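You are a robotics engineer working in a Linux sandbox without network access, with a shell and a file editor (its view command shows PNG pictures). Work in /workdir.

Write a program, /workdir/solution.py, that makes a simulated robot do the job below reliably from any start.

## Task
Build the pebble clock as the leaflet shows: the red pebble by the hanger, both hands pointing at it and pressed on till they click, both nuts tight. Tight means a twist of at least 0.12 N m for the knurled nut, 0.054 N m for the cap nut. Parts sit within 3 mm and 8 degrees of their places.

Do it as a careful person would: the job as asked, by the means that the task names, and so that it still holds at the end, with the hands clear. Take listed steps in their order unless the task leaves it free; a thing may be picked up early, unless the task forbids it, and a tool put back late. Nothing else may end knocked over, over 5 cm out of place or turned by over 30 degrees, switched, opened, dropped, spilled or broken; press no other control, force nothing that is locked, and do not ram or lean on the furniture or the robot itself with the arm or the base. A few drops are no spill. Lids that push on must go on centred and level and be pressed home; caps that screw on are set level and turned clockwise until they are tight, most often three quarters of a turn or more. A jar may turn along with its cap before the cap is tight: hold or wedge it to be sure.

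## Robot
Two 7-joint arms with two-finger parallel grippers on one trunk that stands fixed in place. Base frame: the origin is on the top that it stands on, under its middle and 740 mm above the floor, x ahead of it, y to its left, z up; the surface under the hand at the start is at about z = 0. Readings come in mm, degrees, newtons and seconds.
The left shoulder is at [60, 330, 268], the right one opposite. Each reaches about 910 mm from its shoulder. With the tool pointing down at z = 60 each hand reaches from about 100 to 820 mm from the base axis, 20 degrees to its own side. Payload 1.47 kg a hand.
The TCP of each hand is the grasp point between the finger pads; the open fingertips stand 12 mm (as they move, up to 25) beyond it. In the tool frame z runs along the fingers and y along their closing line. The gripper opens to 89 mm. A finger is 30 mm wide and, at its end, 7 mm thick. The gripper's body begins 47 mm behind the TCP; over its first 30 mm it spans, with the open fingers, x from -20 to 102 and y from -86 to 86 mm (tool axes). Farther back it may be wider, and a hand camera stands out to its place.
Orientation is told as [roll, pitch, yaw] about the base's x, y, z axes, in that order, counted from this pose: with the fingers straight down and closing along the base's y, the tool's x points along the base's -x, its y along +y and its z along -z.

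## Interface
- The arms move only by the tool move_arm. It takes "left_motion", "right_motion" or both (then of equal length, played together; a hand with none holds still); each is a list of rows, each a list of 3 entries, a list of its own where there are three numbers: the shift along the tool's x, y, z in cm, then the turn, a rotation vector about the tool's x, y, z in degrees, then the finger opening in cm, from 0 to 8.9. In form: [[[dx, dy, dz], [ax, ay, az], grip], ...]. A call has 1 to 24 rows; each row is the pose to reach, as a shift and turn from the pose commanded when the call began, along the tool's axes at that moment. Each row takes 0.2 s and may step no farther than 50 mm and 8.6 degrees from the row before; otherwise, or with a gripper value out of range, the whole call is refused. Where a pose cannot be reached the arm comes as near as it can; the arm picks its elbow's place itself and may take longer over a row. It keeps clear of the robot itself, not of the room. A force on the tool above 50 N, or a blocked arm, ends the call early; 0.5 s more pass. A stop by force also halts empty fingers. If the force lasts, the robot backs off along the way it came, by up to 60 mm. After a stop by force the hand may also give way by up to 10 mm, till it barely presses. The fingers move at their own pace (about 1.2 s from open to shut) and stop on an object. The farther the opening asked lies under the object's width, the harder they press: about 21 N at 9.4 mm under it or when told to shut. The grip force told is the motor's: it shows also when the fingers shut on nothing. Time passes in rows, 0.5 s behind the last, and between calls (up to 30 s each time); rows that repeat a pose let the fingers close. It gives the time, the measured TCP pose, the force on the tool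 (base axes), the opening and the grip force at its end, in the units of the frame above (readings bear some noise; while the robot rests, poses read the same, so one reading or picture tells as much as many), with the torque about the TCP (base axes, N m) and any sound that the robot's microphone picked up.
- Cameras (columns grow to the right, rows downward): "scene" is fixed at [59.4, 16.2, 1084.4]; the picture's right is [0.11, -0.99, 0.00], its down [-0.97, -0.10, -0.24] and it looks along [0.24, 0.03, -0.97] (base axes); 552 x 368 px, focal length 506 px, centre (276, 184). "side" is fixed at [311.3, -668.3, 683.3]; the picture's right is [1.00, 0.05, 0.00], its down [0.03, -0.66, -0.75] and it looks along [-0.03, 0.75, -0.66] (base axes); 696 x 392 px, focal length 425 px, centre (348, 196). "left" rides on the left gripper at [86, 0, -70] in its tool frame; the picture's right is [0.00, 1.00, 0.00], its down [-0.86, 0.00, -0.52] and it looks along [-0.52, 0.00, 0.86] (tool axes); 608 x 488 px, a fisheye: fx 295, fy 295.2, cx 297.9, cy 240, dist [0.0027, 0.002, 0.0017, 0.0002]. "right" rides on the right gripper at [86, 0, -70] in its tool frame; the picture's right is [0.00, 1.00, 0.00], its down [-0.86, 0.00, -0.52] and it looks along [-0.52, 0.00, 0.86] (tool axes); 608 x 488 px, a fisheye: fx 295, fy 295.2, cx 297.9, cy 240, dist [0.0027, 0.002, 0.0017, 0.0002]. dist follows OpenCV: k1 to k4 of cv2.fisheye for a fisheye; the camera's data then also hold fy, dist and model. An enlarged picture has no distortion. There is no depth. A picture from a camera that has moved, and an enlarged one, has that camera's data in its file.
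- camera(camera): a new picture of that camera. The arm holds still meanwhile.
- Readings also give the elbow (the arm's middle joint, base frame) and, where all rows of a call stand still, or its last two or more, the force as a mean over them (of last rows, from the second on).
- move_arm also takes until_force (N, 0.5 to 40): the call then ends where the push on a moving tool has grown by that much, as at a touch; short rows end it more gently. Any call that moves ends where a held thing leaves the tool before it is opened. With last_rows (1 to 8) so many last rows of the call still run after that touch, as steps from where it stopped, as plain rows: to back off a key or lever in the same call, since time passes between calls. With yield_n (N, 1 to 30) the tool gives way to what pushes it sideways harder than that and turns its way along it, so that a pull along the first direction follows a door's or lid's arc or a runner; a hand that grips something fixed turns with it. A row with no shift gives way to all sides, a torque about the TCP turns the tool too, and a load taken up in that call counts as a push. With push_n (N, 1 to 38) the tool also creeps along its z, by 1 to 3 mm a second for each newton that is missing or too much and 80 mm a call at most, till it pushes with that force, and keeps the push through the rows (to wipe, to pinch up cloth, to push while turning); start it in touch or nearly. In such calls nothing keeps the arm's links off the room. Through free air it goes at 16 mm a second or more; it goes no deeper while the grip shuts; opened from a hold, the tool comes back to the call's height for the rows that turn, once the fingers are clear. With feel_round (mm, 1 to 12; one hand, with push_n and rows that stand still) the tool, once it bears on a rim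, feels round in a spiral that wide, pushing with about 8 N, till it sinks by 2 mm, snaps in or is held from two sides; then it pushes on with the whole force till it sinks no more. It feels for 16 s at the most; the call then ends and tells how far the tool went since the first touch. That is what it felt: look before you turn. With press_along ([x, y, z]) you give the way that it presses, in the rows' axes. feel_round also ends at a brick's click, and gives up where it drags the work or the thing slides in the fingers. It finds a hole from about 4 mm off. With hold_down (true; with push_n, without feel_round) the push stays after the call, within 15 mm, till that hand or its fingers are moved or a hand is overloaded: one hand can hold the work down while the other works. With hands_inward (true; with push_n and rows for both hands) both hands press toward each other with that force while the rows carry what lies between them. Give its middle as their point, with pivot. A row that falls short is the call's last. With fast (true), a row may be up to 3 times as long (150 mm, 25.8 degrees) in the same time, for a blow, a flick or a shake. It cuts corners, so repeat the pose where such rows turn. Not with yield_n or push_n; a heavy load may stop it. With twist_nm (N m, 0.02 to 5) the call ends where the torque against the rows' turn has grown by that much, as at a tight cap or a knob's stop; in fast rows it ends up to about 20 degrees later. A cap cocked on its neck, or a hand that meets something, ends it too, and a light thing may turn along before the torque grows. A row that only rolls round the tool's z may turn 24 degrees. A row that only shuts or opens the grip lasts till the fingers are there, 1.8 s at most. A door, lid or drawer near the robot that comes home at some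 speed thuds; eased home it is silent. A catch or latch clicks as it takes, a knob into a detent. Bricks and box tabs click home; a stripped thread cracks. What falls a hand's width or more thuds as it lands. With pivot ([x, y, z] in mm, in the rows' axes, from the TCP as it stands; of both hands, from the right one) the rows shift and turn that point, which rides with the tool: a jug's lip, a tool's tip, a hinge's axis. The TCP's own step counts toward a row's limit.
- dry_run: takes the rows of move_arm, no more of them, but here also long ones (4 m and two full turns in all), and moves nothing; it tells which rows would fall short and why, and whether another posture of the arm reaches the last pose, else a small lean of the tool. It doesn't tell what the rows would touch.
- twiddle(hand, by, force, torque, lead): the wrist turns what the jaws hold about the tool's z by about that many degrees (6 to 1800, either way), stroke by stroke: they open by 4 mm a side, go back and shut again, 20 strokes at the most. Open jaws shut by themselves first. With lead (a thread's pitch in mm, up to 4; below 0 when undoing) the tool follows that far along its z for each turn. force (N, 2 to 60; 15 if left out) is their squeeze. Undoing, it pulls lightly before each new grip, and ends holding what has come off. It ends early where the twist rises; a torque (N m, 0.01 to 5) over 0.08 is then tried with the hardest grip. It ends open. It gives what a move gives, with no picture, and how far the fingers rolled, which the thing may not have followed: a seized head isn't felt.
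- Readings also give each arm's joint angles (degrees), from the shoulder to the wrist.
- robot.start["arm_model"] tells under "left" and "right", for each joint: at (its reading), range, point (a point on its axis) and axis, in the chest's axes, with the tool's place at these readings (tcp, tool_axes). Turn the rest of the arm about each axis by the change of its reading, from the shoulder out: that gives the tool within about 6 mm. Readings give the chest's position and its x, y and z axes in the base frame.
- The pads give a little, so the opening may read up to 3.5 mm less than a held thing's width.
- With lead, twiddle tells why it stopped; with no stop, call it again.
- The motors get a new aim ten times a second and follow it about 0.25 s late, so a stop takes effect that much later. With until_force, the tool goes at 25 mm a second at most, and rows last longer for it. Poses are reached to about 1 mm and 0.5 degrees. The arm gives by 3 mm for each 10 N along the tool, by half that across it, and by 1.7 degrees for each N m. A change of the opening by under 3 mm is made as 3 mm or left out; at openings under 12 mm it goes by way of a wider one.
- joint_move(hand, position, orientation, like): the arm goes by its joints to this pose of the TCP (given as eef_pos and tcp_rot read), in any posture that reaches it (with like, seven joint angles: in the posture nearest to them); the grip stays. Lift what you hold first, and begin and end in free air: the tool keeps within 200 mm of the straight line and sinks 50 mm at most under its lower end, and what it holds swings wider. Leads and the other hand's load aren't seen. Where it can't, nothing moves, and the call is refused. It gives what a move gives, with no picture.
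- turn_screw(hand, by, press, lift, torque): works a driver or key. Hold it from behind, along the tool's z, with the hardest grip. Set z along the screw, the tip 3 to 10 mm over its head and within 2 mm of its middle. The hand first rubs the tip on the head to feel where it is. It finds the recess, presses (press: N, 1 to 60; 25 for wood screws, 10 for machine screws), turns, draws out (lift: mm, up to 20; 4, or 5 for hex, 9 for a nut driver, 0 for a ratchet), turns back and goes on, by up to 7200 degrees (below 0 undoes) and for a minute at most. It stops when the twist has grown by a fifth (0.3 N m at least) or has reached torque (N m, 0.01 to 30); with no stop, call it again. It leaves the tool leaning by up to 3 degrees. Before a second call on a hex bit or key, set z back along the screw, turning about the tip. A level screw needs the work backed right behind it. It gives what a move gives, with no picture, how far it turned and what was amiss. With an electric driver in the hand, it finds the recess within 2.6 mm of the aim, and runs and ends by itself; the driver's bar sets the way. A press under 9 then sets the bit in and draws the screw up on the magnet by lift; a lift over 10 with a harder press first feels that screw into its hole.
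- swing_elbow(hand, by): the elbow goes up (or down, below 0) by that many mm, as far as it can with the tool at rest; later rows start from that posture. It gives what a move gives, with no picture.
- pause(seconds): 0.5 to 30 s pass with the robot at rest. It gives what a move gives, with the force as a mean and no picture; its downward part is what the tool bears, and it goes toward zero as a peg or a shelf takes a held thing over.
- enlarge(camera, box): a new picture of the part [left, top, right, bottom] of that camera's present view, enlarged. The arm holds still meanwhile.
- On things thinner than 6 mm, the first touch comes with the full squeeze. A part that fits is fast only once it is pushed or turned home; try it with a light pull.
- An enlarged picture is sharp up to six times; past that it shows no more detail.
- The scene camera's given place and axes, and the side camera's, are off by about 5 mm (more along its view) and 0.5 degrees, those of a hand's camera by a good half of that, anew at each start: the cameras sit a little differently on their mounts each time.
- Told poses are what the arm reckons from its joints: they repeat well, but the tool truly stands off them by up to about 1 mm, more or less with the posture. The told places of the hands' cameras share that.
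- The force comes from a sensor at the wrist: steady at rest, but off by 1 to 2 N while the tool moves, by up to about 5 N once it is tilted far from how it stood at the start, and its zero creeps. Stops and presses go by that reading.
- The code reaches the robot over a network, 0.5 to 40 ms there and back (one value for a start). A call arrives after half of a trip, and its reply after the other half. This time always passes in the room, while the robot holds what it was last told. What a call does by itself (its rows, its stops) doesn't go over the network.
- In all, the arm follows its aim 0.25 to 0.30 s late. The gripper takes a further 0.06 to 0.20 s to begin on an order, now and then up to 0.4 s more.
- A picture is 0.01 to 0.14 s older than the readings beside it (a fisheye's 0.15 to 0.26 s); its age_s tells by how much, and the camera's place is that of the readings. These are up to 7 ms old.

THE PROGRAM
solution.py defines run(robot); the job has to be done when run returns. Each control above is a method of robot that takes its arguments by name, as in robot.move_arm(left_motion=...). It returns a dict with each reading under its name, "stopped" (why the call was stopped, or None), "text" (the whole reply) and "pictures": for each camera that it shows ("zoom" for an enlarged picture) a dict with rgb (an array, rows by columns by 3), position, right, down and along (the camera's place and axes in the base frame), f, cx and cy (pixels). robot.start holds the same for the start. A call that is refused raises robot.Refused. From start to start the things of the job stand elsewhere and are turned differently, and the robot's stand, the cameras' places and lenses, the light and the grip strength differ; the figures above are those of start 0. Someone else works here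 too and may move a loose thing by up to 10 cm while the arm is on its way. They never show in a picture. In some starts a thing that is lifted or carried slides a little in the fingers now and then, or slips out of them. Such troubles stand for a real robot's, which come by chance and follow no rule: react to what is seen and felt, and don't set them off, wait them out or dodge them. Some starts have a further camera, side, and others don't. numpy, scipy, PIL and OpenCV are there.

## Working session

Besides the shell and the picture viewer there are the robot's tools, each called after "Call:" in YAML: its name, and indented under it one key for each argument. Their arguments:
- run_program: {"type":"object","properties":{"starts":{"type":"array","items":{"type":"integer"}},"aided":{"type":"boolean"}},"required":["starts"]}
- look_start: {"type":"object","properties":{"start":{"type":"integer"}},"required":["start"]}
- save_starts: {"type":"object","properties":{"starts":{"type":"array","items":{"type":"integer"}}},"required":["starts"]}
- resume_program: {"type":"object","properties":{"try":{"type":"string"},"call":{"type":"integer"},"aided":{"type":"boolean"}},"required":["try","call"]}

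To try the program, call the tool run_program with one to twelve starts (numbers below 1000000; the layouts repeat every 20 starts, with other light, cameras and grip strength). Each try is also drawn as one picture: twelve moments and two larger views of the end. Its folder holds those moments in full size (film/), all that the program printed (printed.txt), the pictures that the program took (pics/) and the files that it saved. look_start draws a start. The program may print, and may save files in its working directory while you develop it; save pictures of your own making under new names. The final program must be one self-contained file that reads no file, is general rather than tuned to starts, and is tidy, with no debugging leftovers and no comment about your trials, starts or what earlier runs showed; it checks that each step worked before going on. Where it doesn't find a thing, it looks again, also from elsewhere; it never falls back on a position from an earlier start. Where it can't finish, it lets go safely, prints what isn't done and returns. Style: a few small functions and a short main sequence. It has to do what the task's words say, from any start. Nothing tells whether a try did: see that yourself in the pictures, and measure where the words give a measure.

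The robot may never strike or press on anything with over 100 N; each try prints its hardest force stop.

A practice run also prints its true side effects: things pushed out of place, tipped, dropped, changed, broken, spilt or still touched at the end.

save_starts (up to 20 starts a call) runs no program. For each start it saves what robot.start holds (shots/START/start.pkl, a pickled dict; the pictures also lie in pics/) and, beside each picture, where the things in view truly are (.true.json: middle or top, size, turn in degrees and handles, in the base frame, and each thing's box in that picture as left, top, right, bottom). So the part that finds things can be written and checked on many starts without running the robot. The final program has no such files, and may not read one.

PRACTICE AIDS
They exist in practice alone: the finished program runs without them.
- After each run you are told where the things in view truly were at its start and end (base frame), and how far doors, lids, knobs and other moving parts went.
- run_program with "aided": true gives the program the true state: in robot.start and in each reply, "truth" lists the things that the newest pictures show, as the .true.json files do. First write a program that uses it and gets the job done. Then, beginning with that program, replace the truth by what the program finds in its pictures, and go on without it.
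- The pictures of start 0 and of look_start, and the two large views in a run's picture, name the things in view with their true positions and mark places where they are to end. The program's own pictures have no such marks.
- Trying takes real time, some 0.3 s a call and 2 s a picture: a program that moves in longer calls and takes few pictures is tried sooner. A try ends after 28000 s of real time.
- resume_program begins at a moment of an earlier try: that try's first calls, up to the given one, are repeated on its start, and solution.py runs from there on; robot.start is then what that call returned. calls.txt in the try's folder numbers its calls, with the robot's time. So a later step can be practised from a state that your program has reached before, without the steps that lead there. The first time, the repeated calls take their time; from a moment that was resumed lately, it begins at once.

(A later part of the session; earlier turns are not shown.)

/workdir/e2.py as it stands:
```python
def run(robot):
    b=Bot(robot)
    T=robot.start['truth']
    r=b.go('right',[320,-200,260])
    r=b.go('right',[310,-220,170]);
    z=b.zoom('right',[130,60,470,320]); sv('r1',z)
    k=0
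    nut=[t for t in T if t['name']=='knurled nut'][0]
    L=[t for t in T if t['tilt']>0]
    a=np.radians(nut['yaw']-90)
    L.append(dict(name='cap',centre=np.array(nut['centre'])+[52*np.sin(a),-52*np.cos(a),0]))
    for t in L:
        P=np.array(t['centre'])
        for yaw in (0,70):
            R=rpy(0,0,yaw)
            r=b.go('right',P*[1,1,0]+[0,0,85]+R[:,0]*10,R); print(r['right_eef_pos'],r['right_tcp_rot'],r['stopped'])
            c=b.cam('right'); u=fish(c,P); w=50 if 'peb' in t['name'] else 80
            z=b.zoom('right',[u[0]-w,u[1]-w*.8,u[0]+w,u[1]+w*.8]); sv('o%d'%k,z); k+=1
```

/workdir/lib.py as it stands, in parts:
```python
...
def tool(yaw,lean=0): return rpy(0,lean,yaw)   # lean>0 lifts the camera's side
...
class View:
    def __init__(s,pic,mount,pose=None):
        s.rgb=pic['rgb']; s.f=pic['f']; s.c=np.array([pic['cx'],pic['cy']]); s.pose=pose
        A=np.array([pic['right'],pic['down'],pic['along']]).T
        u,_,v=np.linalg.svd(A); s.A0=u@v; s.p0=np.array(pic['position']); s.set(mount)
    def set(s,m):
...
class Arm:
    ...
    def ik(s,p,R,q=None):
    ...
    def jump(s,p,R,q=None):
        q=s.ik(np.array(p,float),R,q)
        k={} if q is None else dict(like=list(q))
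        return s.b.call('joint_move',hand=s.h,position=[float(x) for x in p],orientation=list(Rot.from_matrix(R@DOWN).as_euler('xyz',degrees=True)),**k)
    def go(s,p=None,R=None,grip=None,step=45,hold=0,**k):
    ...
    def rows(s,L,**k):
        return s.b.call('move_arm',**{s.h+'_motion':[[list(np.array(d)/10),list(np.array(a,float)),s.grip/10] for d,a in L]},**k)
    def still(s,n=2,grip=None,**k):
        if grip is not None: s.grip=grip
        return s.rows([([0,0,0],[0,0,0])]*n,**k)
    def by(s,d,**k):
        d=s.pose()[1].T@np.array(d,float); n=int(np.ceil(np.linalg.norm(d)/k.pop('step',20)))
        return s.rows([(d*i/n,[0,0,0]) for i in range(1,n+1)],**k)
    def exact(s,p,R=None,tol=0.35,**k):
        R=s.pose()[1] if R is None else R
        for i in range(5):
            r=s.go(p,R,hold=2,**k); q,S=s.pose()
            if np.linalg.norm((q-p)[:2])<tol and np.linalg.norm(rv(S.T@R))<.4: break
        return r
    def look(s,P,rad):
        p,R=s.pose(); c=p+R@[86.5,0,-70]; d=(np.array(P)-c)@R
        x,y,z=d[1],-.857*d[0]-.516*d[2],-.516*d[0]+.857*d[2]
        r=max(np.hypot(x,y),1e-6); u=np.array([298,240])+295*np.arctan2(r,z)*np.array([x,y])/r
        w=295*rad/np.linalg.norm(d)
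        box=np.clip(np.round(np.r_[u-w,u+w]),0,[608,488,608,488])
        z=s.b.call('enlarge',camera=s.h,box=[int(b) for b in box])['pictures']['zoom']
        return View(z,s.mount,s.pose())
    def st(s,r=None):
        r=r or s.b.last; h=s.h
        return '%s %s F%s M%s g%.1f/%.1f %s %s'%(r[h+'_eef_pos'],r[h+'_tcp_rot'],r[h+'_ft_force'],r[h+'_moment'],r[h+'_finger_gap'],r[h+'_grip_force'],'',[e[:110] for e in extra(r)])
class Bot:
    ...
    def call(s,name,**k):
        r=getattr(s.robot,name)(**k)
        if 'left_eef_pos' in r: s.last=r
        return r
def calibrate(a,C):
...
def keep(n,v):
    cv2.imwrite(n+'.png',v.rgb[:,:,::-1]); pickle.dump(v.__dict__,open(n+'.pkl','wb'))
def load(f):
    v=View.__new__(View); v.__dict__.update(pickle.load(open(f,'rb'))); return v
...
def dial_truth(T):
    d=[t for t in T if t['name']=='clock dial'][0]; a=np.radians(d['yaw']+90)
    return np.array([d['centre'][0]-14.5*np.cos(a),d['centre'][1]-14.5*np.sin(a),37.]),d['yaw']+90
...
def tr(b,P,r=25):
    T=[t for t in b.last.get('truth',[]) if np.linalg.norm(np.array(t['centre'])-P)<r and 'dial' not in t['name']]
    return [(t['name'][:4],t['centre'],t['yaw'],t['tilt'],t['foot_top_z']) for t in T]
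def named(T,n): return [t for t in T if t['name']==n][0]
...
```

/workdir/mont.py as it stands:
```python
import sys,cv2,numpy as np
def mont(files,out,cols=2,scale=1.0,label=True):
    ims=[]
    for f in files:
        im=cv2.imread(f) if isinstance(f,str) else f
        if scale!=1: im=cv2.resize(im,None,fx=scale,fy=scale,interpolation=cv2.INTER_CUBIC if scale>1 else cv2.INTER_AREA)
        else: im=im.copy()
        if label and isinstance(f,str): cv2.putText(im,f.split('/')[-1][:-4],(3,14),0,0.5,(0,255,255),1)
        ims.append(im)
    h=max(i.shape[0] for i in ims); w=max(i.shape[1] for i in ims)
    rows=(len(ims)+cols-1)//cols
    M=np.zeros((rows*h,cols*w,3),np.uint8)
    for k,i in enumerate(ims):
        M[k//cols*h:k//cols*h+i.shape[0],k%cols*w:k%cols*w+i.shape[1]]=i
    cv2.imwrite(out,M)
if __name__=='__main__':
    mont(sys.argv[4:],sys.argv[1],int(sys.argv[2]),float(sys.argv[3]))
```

View /workdir/v/a.png

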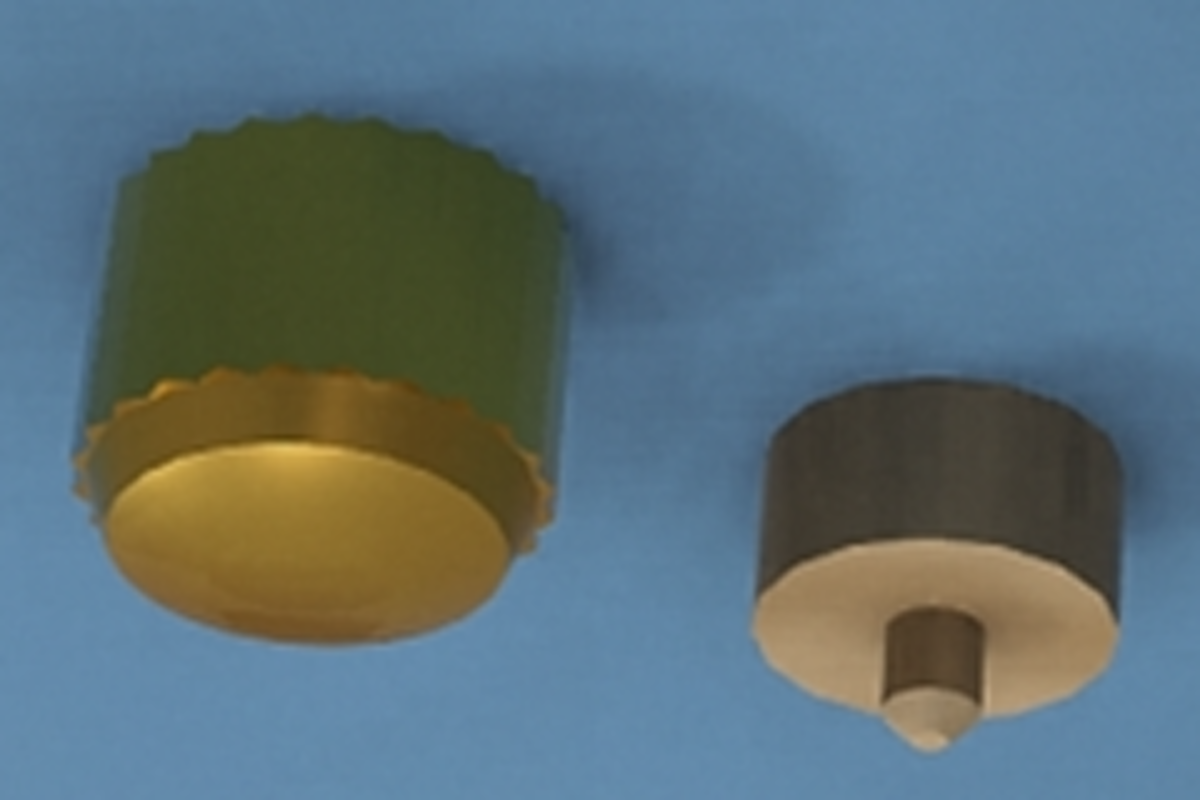

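```bash
cd /workdir && cat > e15.py <<'E'
def main(robot):
    b=Bot(robot); L,R=b.L,b.R
    C=np.array([329,15,34.]); dyaw=98
    L.mount=np.array([-2.119125684245655, -1.2217544468309658, -2.253245935472677, -0.06463231801761404, 0.27246004995729056, -0.5013829696261953])
    L.jump([300,400,250],tool(-90))
    D=calibrate(R,C)
    L.jump([D[0],D[1]+190,125],tool(-90,-40))
    keep('a',L.look([D[0],D[1],50],30)); print(tr(b,D[:3],50))
    R.jump([D[0],D[1],110],tool(-100)); R.still(3,grip=25); R.exact([D[0],D[1],55+24.7]); R.still(1,grip=4); print(R.st())
    for i in range(4):
        R.rows([([0,0,0],[0,0,-2]),([0,0,0],[0,0,-4]),([0,0,0],[0,0,-4])]); print(R.st())
    R.still(1,grip=25); R.by([0,0,40]); keep('b',L.look([D[0],D[1],50],30)); print(tr(b,D[:3],50),named(b.last['truth'],'clock dial'))
    P=np.array([268.64,-264.0,8])
    R.jump(P+[0,0,110],tool(-90)); R.still(3,grip=27); R.exact([P[0],P[1],60]); R.exact([P[0],P[1],9.5+24.7]); R.still(1,grip=4); print(R.st())
    R.by([0,0,20]); R.go([P[0],P[1],110]); R.exact([D[0],D[1],69+26]); print(R.st())
    keep('c',L.look([D[0],D[1],66],25)); keep('d',R.look([D[0],D[1],70],25))
    R.by([0,0,-10],until_force=3,step=5); print('down',R.st())
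    keep('e',L.look([D[0],D[1],66],25))
    R.still(5,push_n=4,feel_round=2); print('feel',R.st())
    keep('f',L.look([D[0],D[1],66],25))
    for i in range(4):
        r=b.call('twiddle',hand='right',by=1800,force=15,torque=0.075,lead=0.7); print(R.st(),r['clock'])
        keep('g%d'%i,L.look([D[0],D[1],62],25)); print(tr(b,D[:3],50))
        if r['stopped']: break
    print(D.tolist(),R.mount.tolist())
E
cat lib.py e15.py > solution.py
```

```text
(no output)
```

Call:
resume_program:
  try: "runs/016_start14"
  call: 170
  aided: true

```text
start 14: the program ran to its end; ended at 590 s after 62 calls; force stops 0; side effects: none; picture: runs/017_start14/film.png
truly, at the start (base frame, mm): clock dial middle [326.0, 30.0, 33.0], turned 8.0 degrees; pegged pebble middle [349.0, -200.0, 24.0], turned -152.0 degrees; pegged pebble middle [264.0, 366.0, 23.0], turned 85.0 degrees; pegged pebble middle [264.0, 310.0, 23.0], turned -155.0 degrees; pegged pebble middle [349.0, -260.0, 24.0], turned 14.0 degrees; pegged pebble middle [264.0, 254.0, 23.0], turned 43.0 degrees; pegged pebble middle [320.0, 366.0, 23.0], turned -129.0 degrees; pegged pebble middle [465.0, -180.0, 14.0], turned -19.0 degrees; pegged pebble middle [320.0, 310.0, 23.0], turned -136.0 degrees; pegged pebble middle [320.0, 254.0, 23.0], turned 129.0 degrees; pegged pebble middle [446.0, -267.0, 14.0], turned -90.0 degrees; pegged pebble middle [376.0, 366.0, 23.0], turned 177.0 degrees; pegged pebble middle [376.0, 310.0, 23.0], turned -177.0 degrees; knurled nut middle [290.0, -208.0, 18.0], turned 90.0 degrees; hour hand middle [242.0, -160.0, 13.0], turned -1.0 degrees; minute hand middle [268.0, -430.0, 5.0], turned -173.0 degrees
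truly, at the end (base frame, mm): clock dial middle [326.0, 29.0, 33.0], turned 8.0 degrees; pegged pebble middle [349.0, -200.0, 24.0], turned -152.0 degrees; pegged pebble middle [264.0, 366.0, 23.0], turned 85.0 degrees; pegged pebble middle [264.0, 310.0, 23.0], turned -155.0 degrees; pegged pebble middle [349.0, -260.0, 24.0], turned 14.0 degrees; pegged pebble middle [264.0, 254.0, 23.0], turned 43.0 degrees; pegged pebble middle [320.0, 366.0, 23.0], turned -129.0 degrees; pegged pebble middle [465.0, -180.0, 14.0], turned -19.0 degrees; pegged pebble middle [320.0, 310.0, 23.0], turned -136.0 degrees; pegged pebble middle [320.0, 254.0, 23.0], turned 129.0 degrees; pegged pebble middle [446.0, -267.0, 14.0], turned -90.0 degrees; pegged pebble middle [376.0, 366.0, 23.0], turned 177.0 degrees; pegged pebble middle [376.0, 310.0, 23.0], turned -177.0 degrees; knurled nut middle [328.0, 15.0, 38.0], turned 90.0 degrees; hour hand middle [330.0, 30.0, 48.0], turned -9.0 degrees; minute hand middle [339.0, 35.0, 57.0], turned -29.0 degrees
```

```bash
cd /workdir && cat runs/017*/log.txt; tail -1 runs/017*/calls.txt; cd runs/017*/; python3 ../../mont.py ../../v/a.png 5 0.5 ?.png g?.png
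```

```text
cal right [-1.69, 2.32, 3.64, 0.08, 0.06, -0.23, 329.69, 15.25, 33.37, 8.61] [[-0.03, -0.03], [0.07, -0.06], [-0.13, 0.02], [0.03, 0.07], [-0.15, 0.09]]
[('knur', [329.0, 16.0, 38.0], 90.0, 0, [34.0, 42.0]), ('hour', [331.0, 31.0, 48.0], -9.0, 0, [43.0, 52.0]), ('minu', [340.0, 37.0, 57.0], -29.0, 0, [53.0, 62.0])]
[328.8, 15.4, 79.3] [-0.1, 0.3, -99.9] F[-2.5, 0.0, 1.4] M[0.04, 0.05, 0.01] g13.9/25.7  []
[328.9, 15.2, 79.5] [-0.2, -0.1, -96.1] F[-3.0, -0.3, 0.7] M[0.19, -0.02, -0.11] g13.9/25.7  []
[328.9, 14.9, 79.4] [-0.1, 0.0, -92.4] F[-2.8, -0.3, 0.5] M[0.09, -0.01, -0.21] g13.9/26.2  []
[329.0, 14.7, 79.5] [-0.3, 0.1, -88.8] F[-3.9, -2.7, 2.2] M[0.12, -0.03, -0.25] g14.5/26.9  []
[329.2, 14.5, 79.5] [-0.3, 0.0, -84.6] F[-4.4, -2.8, 4.2] M[0.08, 0.07, -0.23] g14.9/27.1  []
[('knur', [329.0, 16.0, 38.0], 90.0, 0, [34.0, 42.0]), ('hour', [331.0, 31.0, 48.0], -9.0, 0, [43.0, 52.0]), ('minu', [340.0, 37.0, 57.0], -29.0, 0, [53.0, 62.0])] {'name': 'clock dial', 'centre': [327.0, 30.0, 33.0], 'size': [240.0, 269.0, 66.0], 'yaw': 8.0, 'tilt': 0, 'foot_top_z': [0.0, 67.0]}
[271.2, -262.8, 38.7] [0.7, 0.1, -90.3] F[7.1, -4.8, 32.8] M[0.0, -0.59, -0.07] g13.9/28.2  []
[329.3, 14.6, 94.9] [-2.1, -0.4, -90.6] F[-0.4, -0.6, -0.7] M[0.09, -0.05, -0.01] g13.9/27.1  []
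down [329.4, 14.9, 91.1] [-1.9, -0.4, -90.5] F[-0.3, -0.3, -0.2] M[0.04, -0.08, 0.0] g13.9/27.5  ['stopped in row 2 (right hand): the force on the tool changed by as much as was asked; the commanded pose now l']
feel [328.9, 13.3, 91.1] [-1.6, 0.0, -90.5] F[-1.1, -2.6, 1.1] M[0.06, -0.04, 0.01] g13.9/27.6  ['the right tool went since the first touch: [-0.6, -1.3, -0.1]', 'stopped in row 5 (right hand): it sank and bears again, or is held from two sides; the commanded pose is now t']
[328.5, 15.0, 89.0] [1.1, 0.2, 79.5] F[0.3, -0.1, -0.3] M[0.03, 0.04, -0.01] g22.4/0.0  ['fingers rolled: 1090.0', 'strokes: 7'] 506.7
[('knur', [328.0, 15.0, 38.0], 90.0, 0, [34.0, 42.0]), ('hour', [330.0, 30.0, 48.0], -9.0, 0, [43.0, 52.0]), ('minu', [339.0, 35.0, 57.0], -29.0, 0, [53.0, 62.0])]
[328.1, 14.8, 86.4] [0.1, 0.2, 79.3] F[0.3, -0.1, -0.1] M[0.03, 0.04, -0.01] g22.1/0.3  ['fingers rolled: 900.0', 'strokes: 6'] 566.3
[('knur', [328.0, 15.0, 38.0], 90.0, 0, [34.0, 42.0]), ('hour', [330.0, 30.0, 48.0], -9.0, 0, [43.0, 52.0]), ('minu', [339.0, 35.0, 57.0], -29.0, 0, [53.0, 62.0])]
[328.6, 14.5, 86.3] [0.3, -0.5, 140.5] F[0.2, 0.0, 0.2] M[0.01, 0.03, -0.01] g22.1/0.1  ['fingers rolled: 140.0', 'strokes: 3', 'stopped: the twist at the wrist rose to the torque asked for'] 590.5
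[('knur', [328.0, 15.0, 38.0], 90.0, 0, [34.0, 42.0]), ('hour', [330.0, 30.0, 48.0], -9.0, 0, [43.0, 52.0]), ('minu', [339.0, 35.0, 57.0], -29.0, 0, [53.0, 62.0])]
[329.6901206262446, 15.249255918005607, 33.370240413766446, 8.610032302244498] [-1.693670269120214, 2.31605932961244, 3.6388368175802674, 0.08320600957276321, 0.06454434838647136, -0.22806154762879313]
real 138.53496313095093
232 590.5 s enlarge
```

View /workdir/v/a.png

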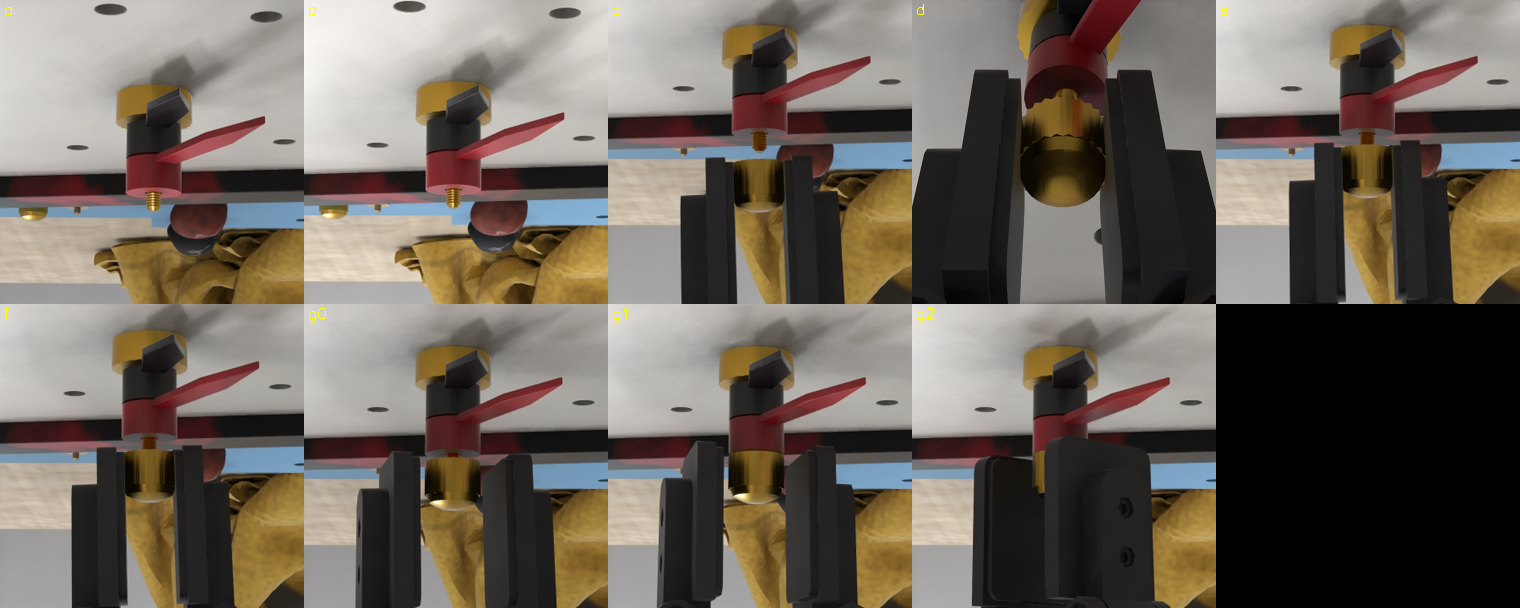

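```bash
cd /workdir && python3 - <<'E'
import pickle,cv2,numpy as np
from mont import mont
ims=[]
for s in range(20):
    st=pickle.load(open(f'shots/{s}/start.pkl','rb')); p=st['pictures']['scene']
    im=p['rgb'][:,:,::-1].copy(); cv2.putText(im,str(s),(5,25),0,1,(0,255,255),2); ims.append(im)
    print(s,p['rgb'].shape[:2],np.round(p['position']),np.round(p['along'],2),round(p['f']),list(st['pictures']),st['pictures']['right']['rgb'].shape[:2],round(st['pictures']['right']['f']),st['left_eef_pos'],st['right_eef_pos'],st['chest position'])
mont(ims,'v/a.png',4,0.8)
E
```

```text
0 (368, 552) [  59.   16. 1084.] [ 0.24  0.03 -0.97] 506 ['scene', 'right', 'left', 'side'] (488, 608) 295 [364.2, 526.9, 366.9] [462.6, -9.0, 264.9] [-0.0, -0.2, 268.0]
1 (368, 552) [  -8.  -32. 1149.] [ 0.21  0.16 -0.97] 506 ['scene', 'right', 'left', 'side'] (488, 608) 295 [186.4, 710.2, 278.3] [385.9, 65.8, 340.1] [0.1, 0.1, 267.8]
2 (368, 552) [ 207.  300. 1121.] [-0.01 -0.25 -0.97] 437 ['scene', 'right', 'left', 'side'] (488, 608) 295 [357.0, 532.1, 332.3] [462.0, 21.9, 352.0] [0.1, -0.0, 267.9]
3 (368, 552) [ -68.  -42. 1011.] [ 0.39  0.15 -0.91] 506 ['scene', 'right', 'left', 'side'] (488, 608) 295 [336.7, 459.6, 366.0] [462.6, -1.8, 264.4] [-0.1, -0.0, 268.1]
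4 (368, 552) [ -23.  -36. 1068.] [ 0.31  0.1  -0.95] 506 ['scene', 'right', 'left', 'side'] (488, 608) 295 [438.7, 494.7, 292.1] [390.3, 34.8, 360.2] [0.0, 0.2, 267.9]
5 (368, 552) [ -44.  -88. 1054.] [ 0.37  0.14 -0.92] 506 ['scene', 'right', 'left', 'side'] (488, 608) 295 [412.7, 490.0, 285.3] [461.5, 35.3, 276.8] [0.0, -0.1, 267.9]
6 (368, 552) [-46. -35. 983.] [ 0.38  0.07 -0.92] 506 ['scene', 'right', 'left', 'side'] (488, 608) 295 [338.5, 316.0, 362.2] [462.5, 8.5, 268.1] [-0.2, 0.1, 268.2]
7 (368, 552) [ -98.  -77. 1051.] [ 0.36  0.11 -0.93] 469 ['scene', 'right', 'left', 'side'] (488, 608) 295 [389.8, 453.2, 288.9] [462.3, 10.2, 343.4] [0.0, -0.1, 267.8]
8 (368, 552) [ -3. 202. 985.] [ 0.3  -0.19 -0.93] 464 ['scene', 'right', 'left', 'side'] (488, 608) 295 [336.3, 317.8, 354.3] [462.8, 12.8, 364.2] [-0.2, 0.0, 268.0]
9 (368, 552) [-103.   -3. 1045.] [ 0.42  0.   -0.91] 506 ['scene', 'right', 'left', 'side'] (488, 608) 295 [457.6, 448.2, 295.5] [462.5, 16.1, 352.2] [0.1, 0.1, 268.1]
10 (368, 552) [ 166.  101. 1098.] [ 0.12 -0.05 -0.99] 506 ['scene', 'right', 'left', 'side'] (488, 608) 295 [334.4, 459.6, 365.9] [539.0, 7.5, 272.7] [-0.0, -0.1, 268.0]
11 (368, 552) [-92.  -7. 788.] [ 0.5  -0.05 -0.87] 209 ['scene', 'right', 'left', 'side'] (488, 608) 295 [428.6, 475.5, 257.0] [530.2, -10.8, 286.4] [0.1, 0.0, 268.2]
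12 (368, 552) [ -33.   35. 1015.] [ 0.37 -0.02 -0.93] 506 ['scene', 'right', 'left', 'side'] (488, 608) 295 [347.5, 307.0, 352.2] [549.0, -17.8, 271.1] [0.1, 0.1, 268.1]
13 (368, 552) [ -43.    2. 1110.] [ 0.32  0.04 -0.95] 506 ['scene', 'right', 'left', 'side'] (488, 608) 295 [189.4, 709.0, 264.3] [461.2, 38.5, 270.8] [0.1, -0.0, 268.0]
14 (368, 552) [ 149.   64. 1087.] [ 0.16 -0.05 -0.99] 506 ['scene', 'right', 'left', 'side'] (488, 608) 295 [371.0, 384.0, 303.3] [462.4, -21.1, 285.4] [0.1, 0.1, 267.9]
15 (368, 552) [  38.  120. 1090.] [ 0.25 -0.1  -0.96] 506 ['scene', 'right', 'left', 'side'] (488, 608) 295 [400.1, 500.4, 299.9] [462.4, 17.1, 330.2] [0.1, -0.0, 268.2]
16 (368, 552) [  88.    3. 1052.] [ 0.23  0.01 -0.97] 506 ['scene', 'right', 'left', 'side'] (488, 608) 295 [434.8, 399.2, 268.1] [462.1, 16.6, 365.0] [-0.2, -0.4, 268.0]
17 (368, 552) [ -49.   97. 1082.] [ 0.34 -0.06 -0.94] 506 ['scene', 'right', 'left', 'side'] (488, 608) 295 [386.3, 520.5, 351.0] [387.5, 56.9, 331.2] [0.0, 0.1, 268.0]
18 (368, 552) [ 324. -143. 1434.] [-0.01  0.09 -1.  ] 483 ['scene', 'right', 'left', 'side'] (488, 608) 295 [395.8, 381.1, 310.1] [387.3, -55.6, 323.9] [0.0, -0.1, 268.0]
19 (368, 552) [  -6.   53. 1079.] [ 0.31  0.   -0.95] 506 ['scene', 'right', 'left', 'side'] (488, 608) 295 [347.0, 538.9, 362.9] [462.0, 24.8, 322.5] [-0.1, -0.2, 267.9]
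```

View /workdir/v/a.png

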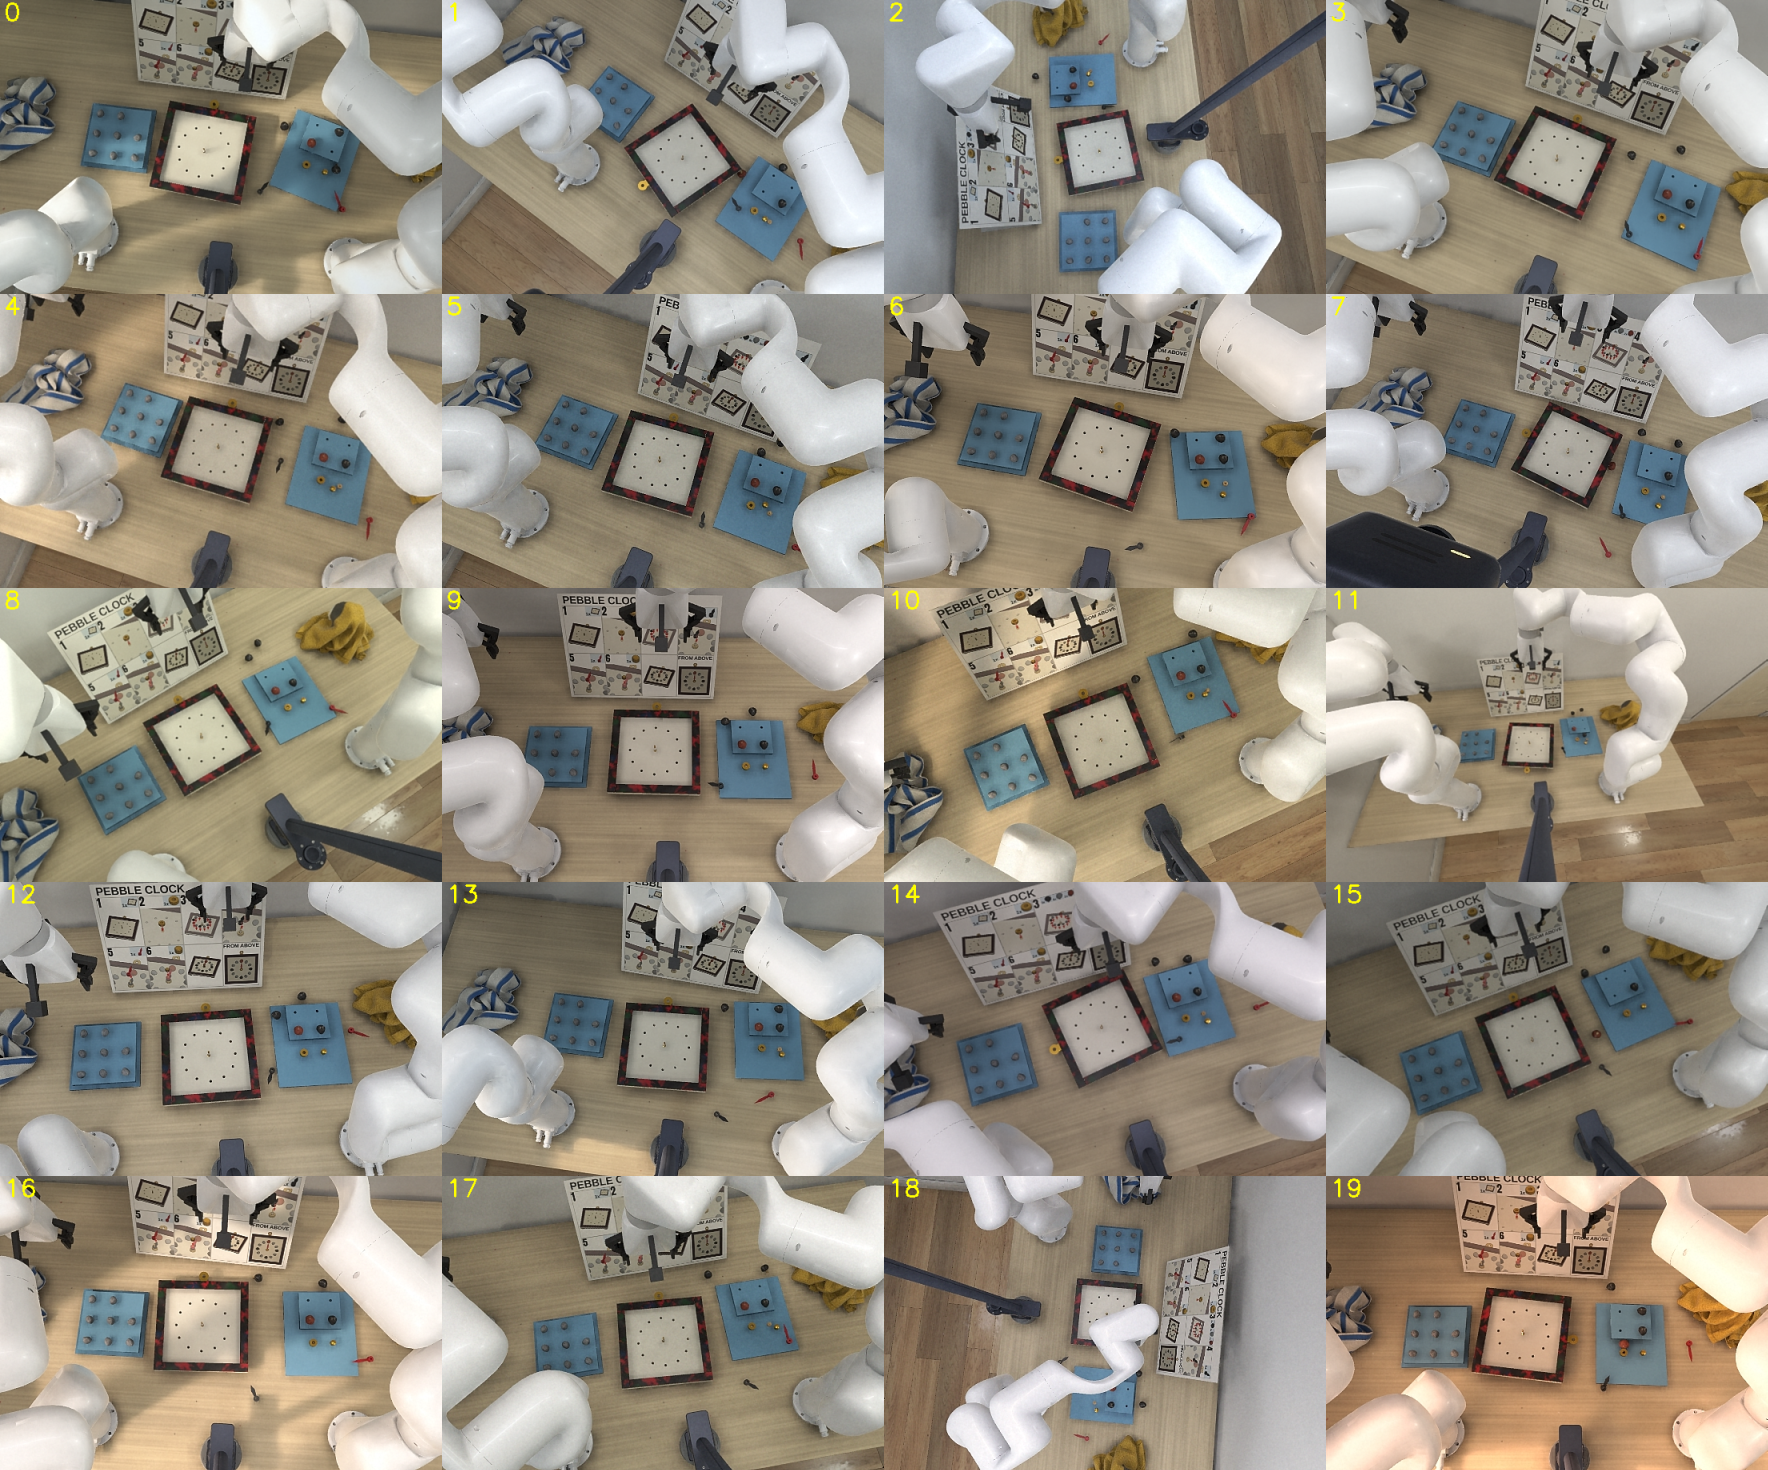

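```bash
mkdir -p /workdir/src && cd /workdir && cat > src/a_base.py <<'E'
"""Builds the pebble clock. Lengths are in mm, angles in degrees, all in the base frame."""
import itertools

import cv2
import numpy as np
from scipy.optimize import least_squares
from scipy.spatial import ConvexHull
from scipy.spatial.transform import Rotation

UP = np.array([0., 0., 1.])
DOWN = np.diag([-1., 1., -1.])
CAMERA = np.array([86.5, 0., -70.])     # the hand camera in the tool frame
TIP = 24.8                              # fingertips beyond the TCP at small openings


class Trouble(Exception):
    """A step did not go as planned; looking again and retrying may help."""


# ---------------------------------------------------------------- geometry

def unit(v):
    v = np.asarray(v, float)
    return v / np.maximum(np.linalg.norm(v, axis=-1, keepdims=True), 1e-9)


def dist(a, b):
    return np.linalg.norm(np.subtract(a, b), axis=-1)


def rot(vector):
    return cv2.Rodrigues(np.radians(np.asarray(vector, float)))[0]


def rotvec(R):
    return Rotation.from_matrix(R).as_rotvec(degrees=True)


def spin(angle):
    return rot(UP * angle)


def tool(yaw, lean=0):
    """A tool orientation; a lean above 0 lifts the camera's side."""
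    return spin(yaw) @ rot([0, lean, 0]) @ DOWN


def heading(v):
    return np.degrees(np.arctan2(v[1], v[0]))


def angle(a, b):
    return np.degrees(np.arccos(np.clip((unit(a) * unit(b)).sum(-1), -1, 1)))


def wrap(a):
    return (a + 180) % 360 - 180


def grid(*axes):
    return np.array(list(itertools.product(*axes)), float)


def circle(radius, z, n=24):
    a = np.arange(n) * 2 * np.pi / n
    return np.c_[radius * np.cos(a), radius * np.sin(a), np.full(n, z)]

E
cat > e16.py <<'E'
def main(robot):
    b=Bot(robot); L,R=b.L,b.R
    T=robot.start['truth']; C,dyaw=dial_truth(T)
    def station(A,x,y,name,z=420):
        best=None
        for yaw in range(-270,30,15):
            M=tool(yaw,15); p=np.array([x,y,z])-M@[86.5,0,-70]
            q=A.ik(p,M)
            if q is None: continue
            c=abs(np.linalg.norm(p[:2]-A.pts[0][:2])-420)/100+(q[6]/120)**2
            if best is None or c<best[0]: best=(c,p,M,yaw,q)
        if best is None: print('none',x,y); return
        try: A.jump(best[1],best[2])
        except robot.Refused as e: print(name,e); return
        A.still(3); print(name,best[3],np.round(best[4]))
        v=A.look([x,y,0],205); keep(name,v)
    L.jump([250,620,300],tool(-90))
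    station(R,300,30,'first')
    D=calibrate(R,C)
    for k,(x,y) in enumerate(((170,-120),(430,-120),(430,-370),(250,-400))): station(R,x,y,'r%d'%k)
    R.jump([250,-620,300],tool(-180))
    DL=calibrate(L,C)
    for k,(x,y) in enumerate(((170,130),(430,130),(430,380),(250,400))): station(L,x,y,'l%d'%k)
    pickle.dump((D,DL,dyaw),open('cal.pkl','wb'))
E
cat lib.py e16.py > solution.py
```

```text
(no output)
```

Call:
run_program:
  starts: [7]
  aided: true

```text
start 7: the program ran to its end; ended at 76 s after 59 calls; force stops 0; side effects: none; picture: runs/018_start7/film.png
truly, at the start (base frame, mm): clock dial middle [281.0, -6.0, 33.0], turned -10.0 degrees; pegged pebble middle [287.0, -149.0, 11.0], turned 21.0 degrees; pegged pebble middle [214.0, 316.0, 23.0], turned 85.0 degrees; pegged pebble middle [214.0, 260.0, 23.0], turned -155.0 degrees; pegged pebble middle [299.0, -310.0, 24.0], turned 14.0 degrees; pegged pebble middle [214.0, 204.0, 23.0], turned 43.0 degrees; pegged pebble middle [270.0, 316.0, 23.0], turned -129.0 degrees; pegged pebble middle [413.0, -211.0, 14.0], turned 98.0 degrees; pegged pebble middle [270.0, 260.0, 23.0], turned -136.0 degrees; pegged pebble middle [270.0, 204.0, 23.0], turned 129.0 degrees; pegged pebble middle [411.0, -320.0, 14.0], turned -143.0 degrees; pegged pebble middle [326.0, 316.0, 23.0], turned 177.0 degrees; pegged pebble middle [326.0, 260.0, 23.0], turned -177.0 degrees; knurled nut middle [240.0, -258.0, 18.0], turned 90.0 degrees; hour hand middle [169.0, -209.0, 13.0], turned -65.0 degrees; minute hand middle [62.0, -188.0, 5.0], turned -48.0 degrees
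truly, at the end (base frame, mm): clock dial middle [281.0, -6.0, 33.0], turned -10.0 degrees; pegged pebble middle [287.0, -149.0, 11.0], turned 21.0 degrees; pegged pebble middle [214.0, 316.0, 23.0], turned 85.0 degrees; pegged pebble middle [214.0, 260.0, 23.0], turned -155.0 degrees; pegged pebble middle [299.0, -310.0, 24.0], turned 14.0 degrees; pegged pebble middle [214.0, 204.0, 23.0], turned 43.0 degrees; pegged pebble middle [270.0, 316.0, 23.0], turned -129.0 degrees; pegged pebble middle [413.0, -211.0, 14.0], turned 98.0 degrees; pegged pebble middle [270.0, 260.0, 23.0], turned -136.0 degrees; pegged pebble middle [270.0, 204.0, 23.0], turned 129.0 degrees; pegged pebble middle [411.0, -320.0, 14.0], turned -143.0 degrees; pegged pebble middle [326.0, 316.0, 23.0], turned 177.0 degrees; pegged pebble middle [326.0, 260.0, 23.0], turned -177.0 degrees; knurled nut middle [240.0, -258.0, 18.0], turned 90.0 degrees; hour hand middle [169.0, -209.0, 13.0], turned -65.0 degrees; minute hand middle [62.0, -188.0, 5.0], turned -48.0 degrees
```

```bash
cd /workdir && cat runs/018*/log.txt; cd runs/018*/; python3 ../../mont.py ../../v/a.png 3 0.8 first.png r?.png l?.png
```

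```text
first -120 [ 55. -34.  -0. 135.   1.  64.  -6.]
cal right [-0.06, -0.03, 1.21, 0.07, -0.39, 0.32, 277.91, -18.89, 33.31, -9.77] [[0.01, -0.05], [0.2, -0.01], [-0.05, -0.01], [-0.09, 0.03], [-0.08, 0.01]]
r0 -120 [ 65. -78.   0. 152.  -1.  91.   5.]
r1 -150 [ 29. -36.  -0. 136.   0.  64.  -1.]
r2 -180 [ -9. -47.  -0. 143.   2.  69. -10.]
r3 -195 [-26. -85.  -1. 152.   2.  98. -11.]
cal left [-0.67, 1.38, -3.25, -0.03, -0.04, 0.17, 278.12, -19.57, 34.29, 20.29] [[-0.04, -0.02], [0.01, 0.06], [-0.03, 0.05], [0.04, -0.04], [0.03, -0.06]]
l0 -240 [ 62. -79.   0. 152.  -0.  92.   2.]
l1 -210 [ 28. -37.  -0. 137.   1.  65.  -2.]
l2 -165 [ -4. -47.   0. 143.  -3.  69.  11.]
l3 -165 [-27. -85.  -1. 152.   2.  98. -11.]
real 37.85024333000183
```

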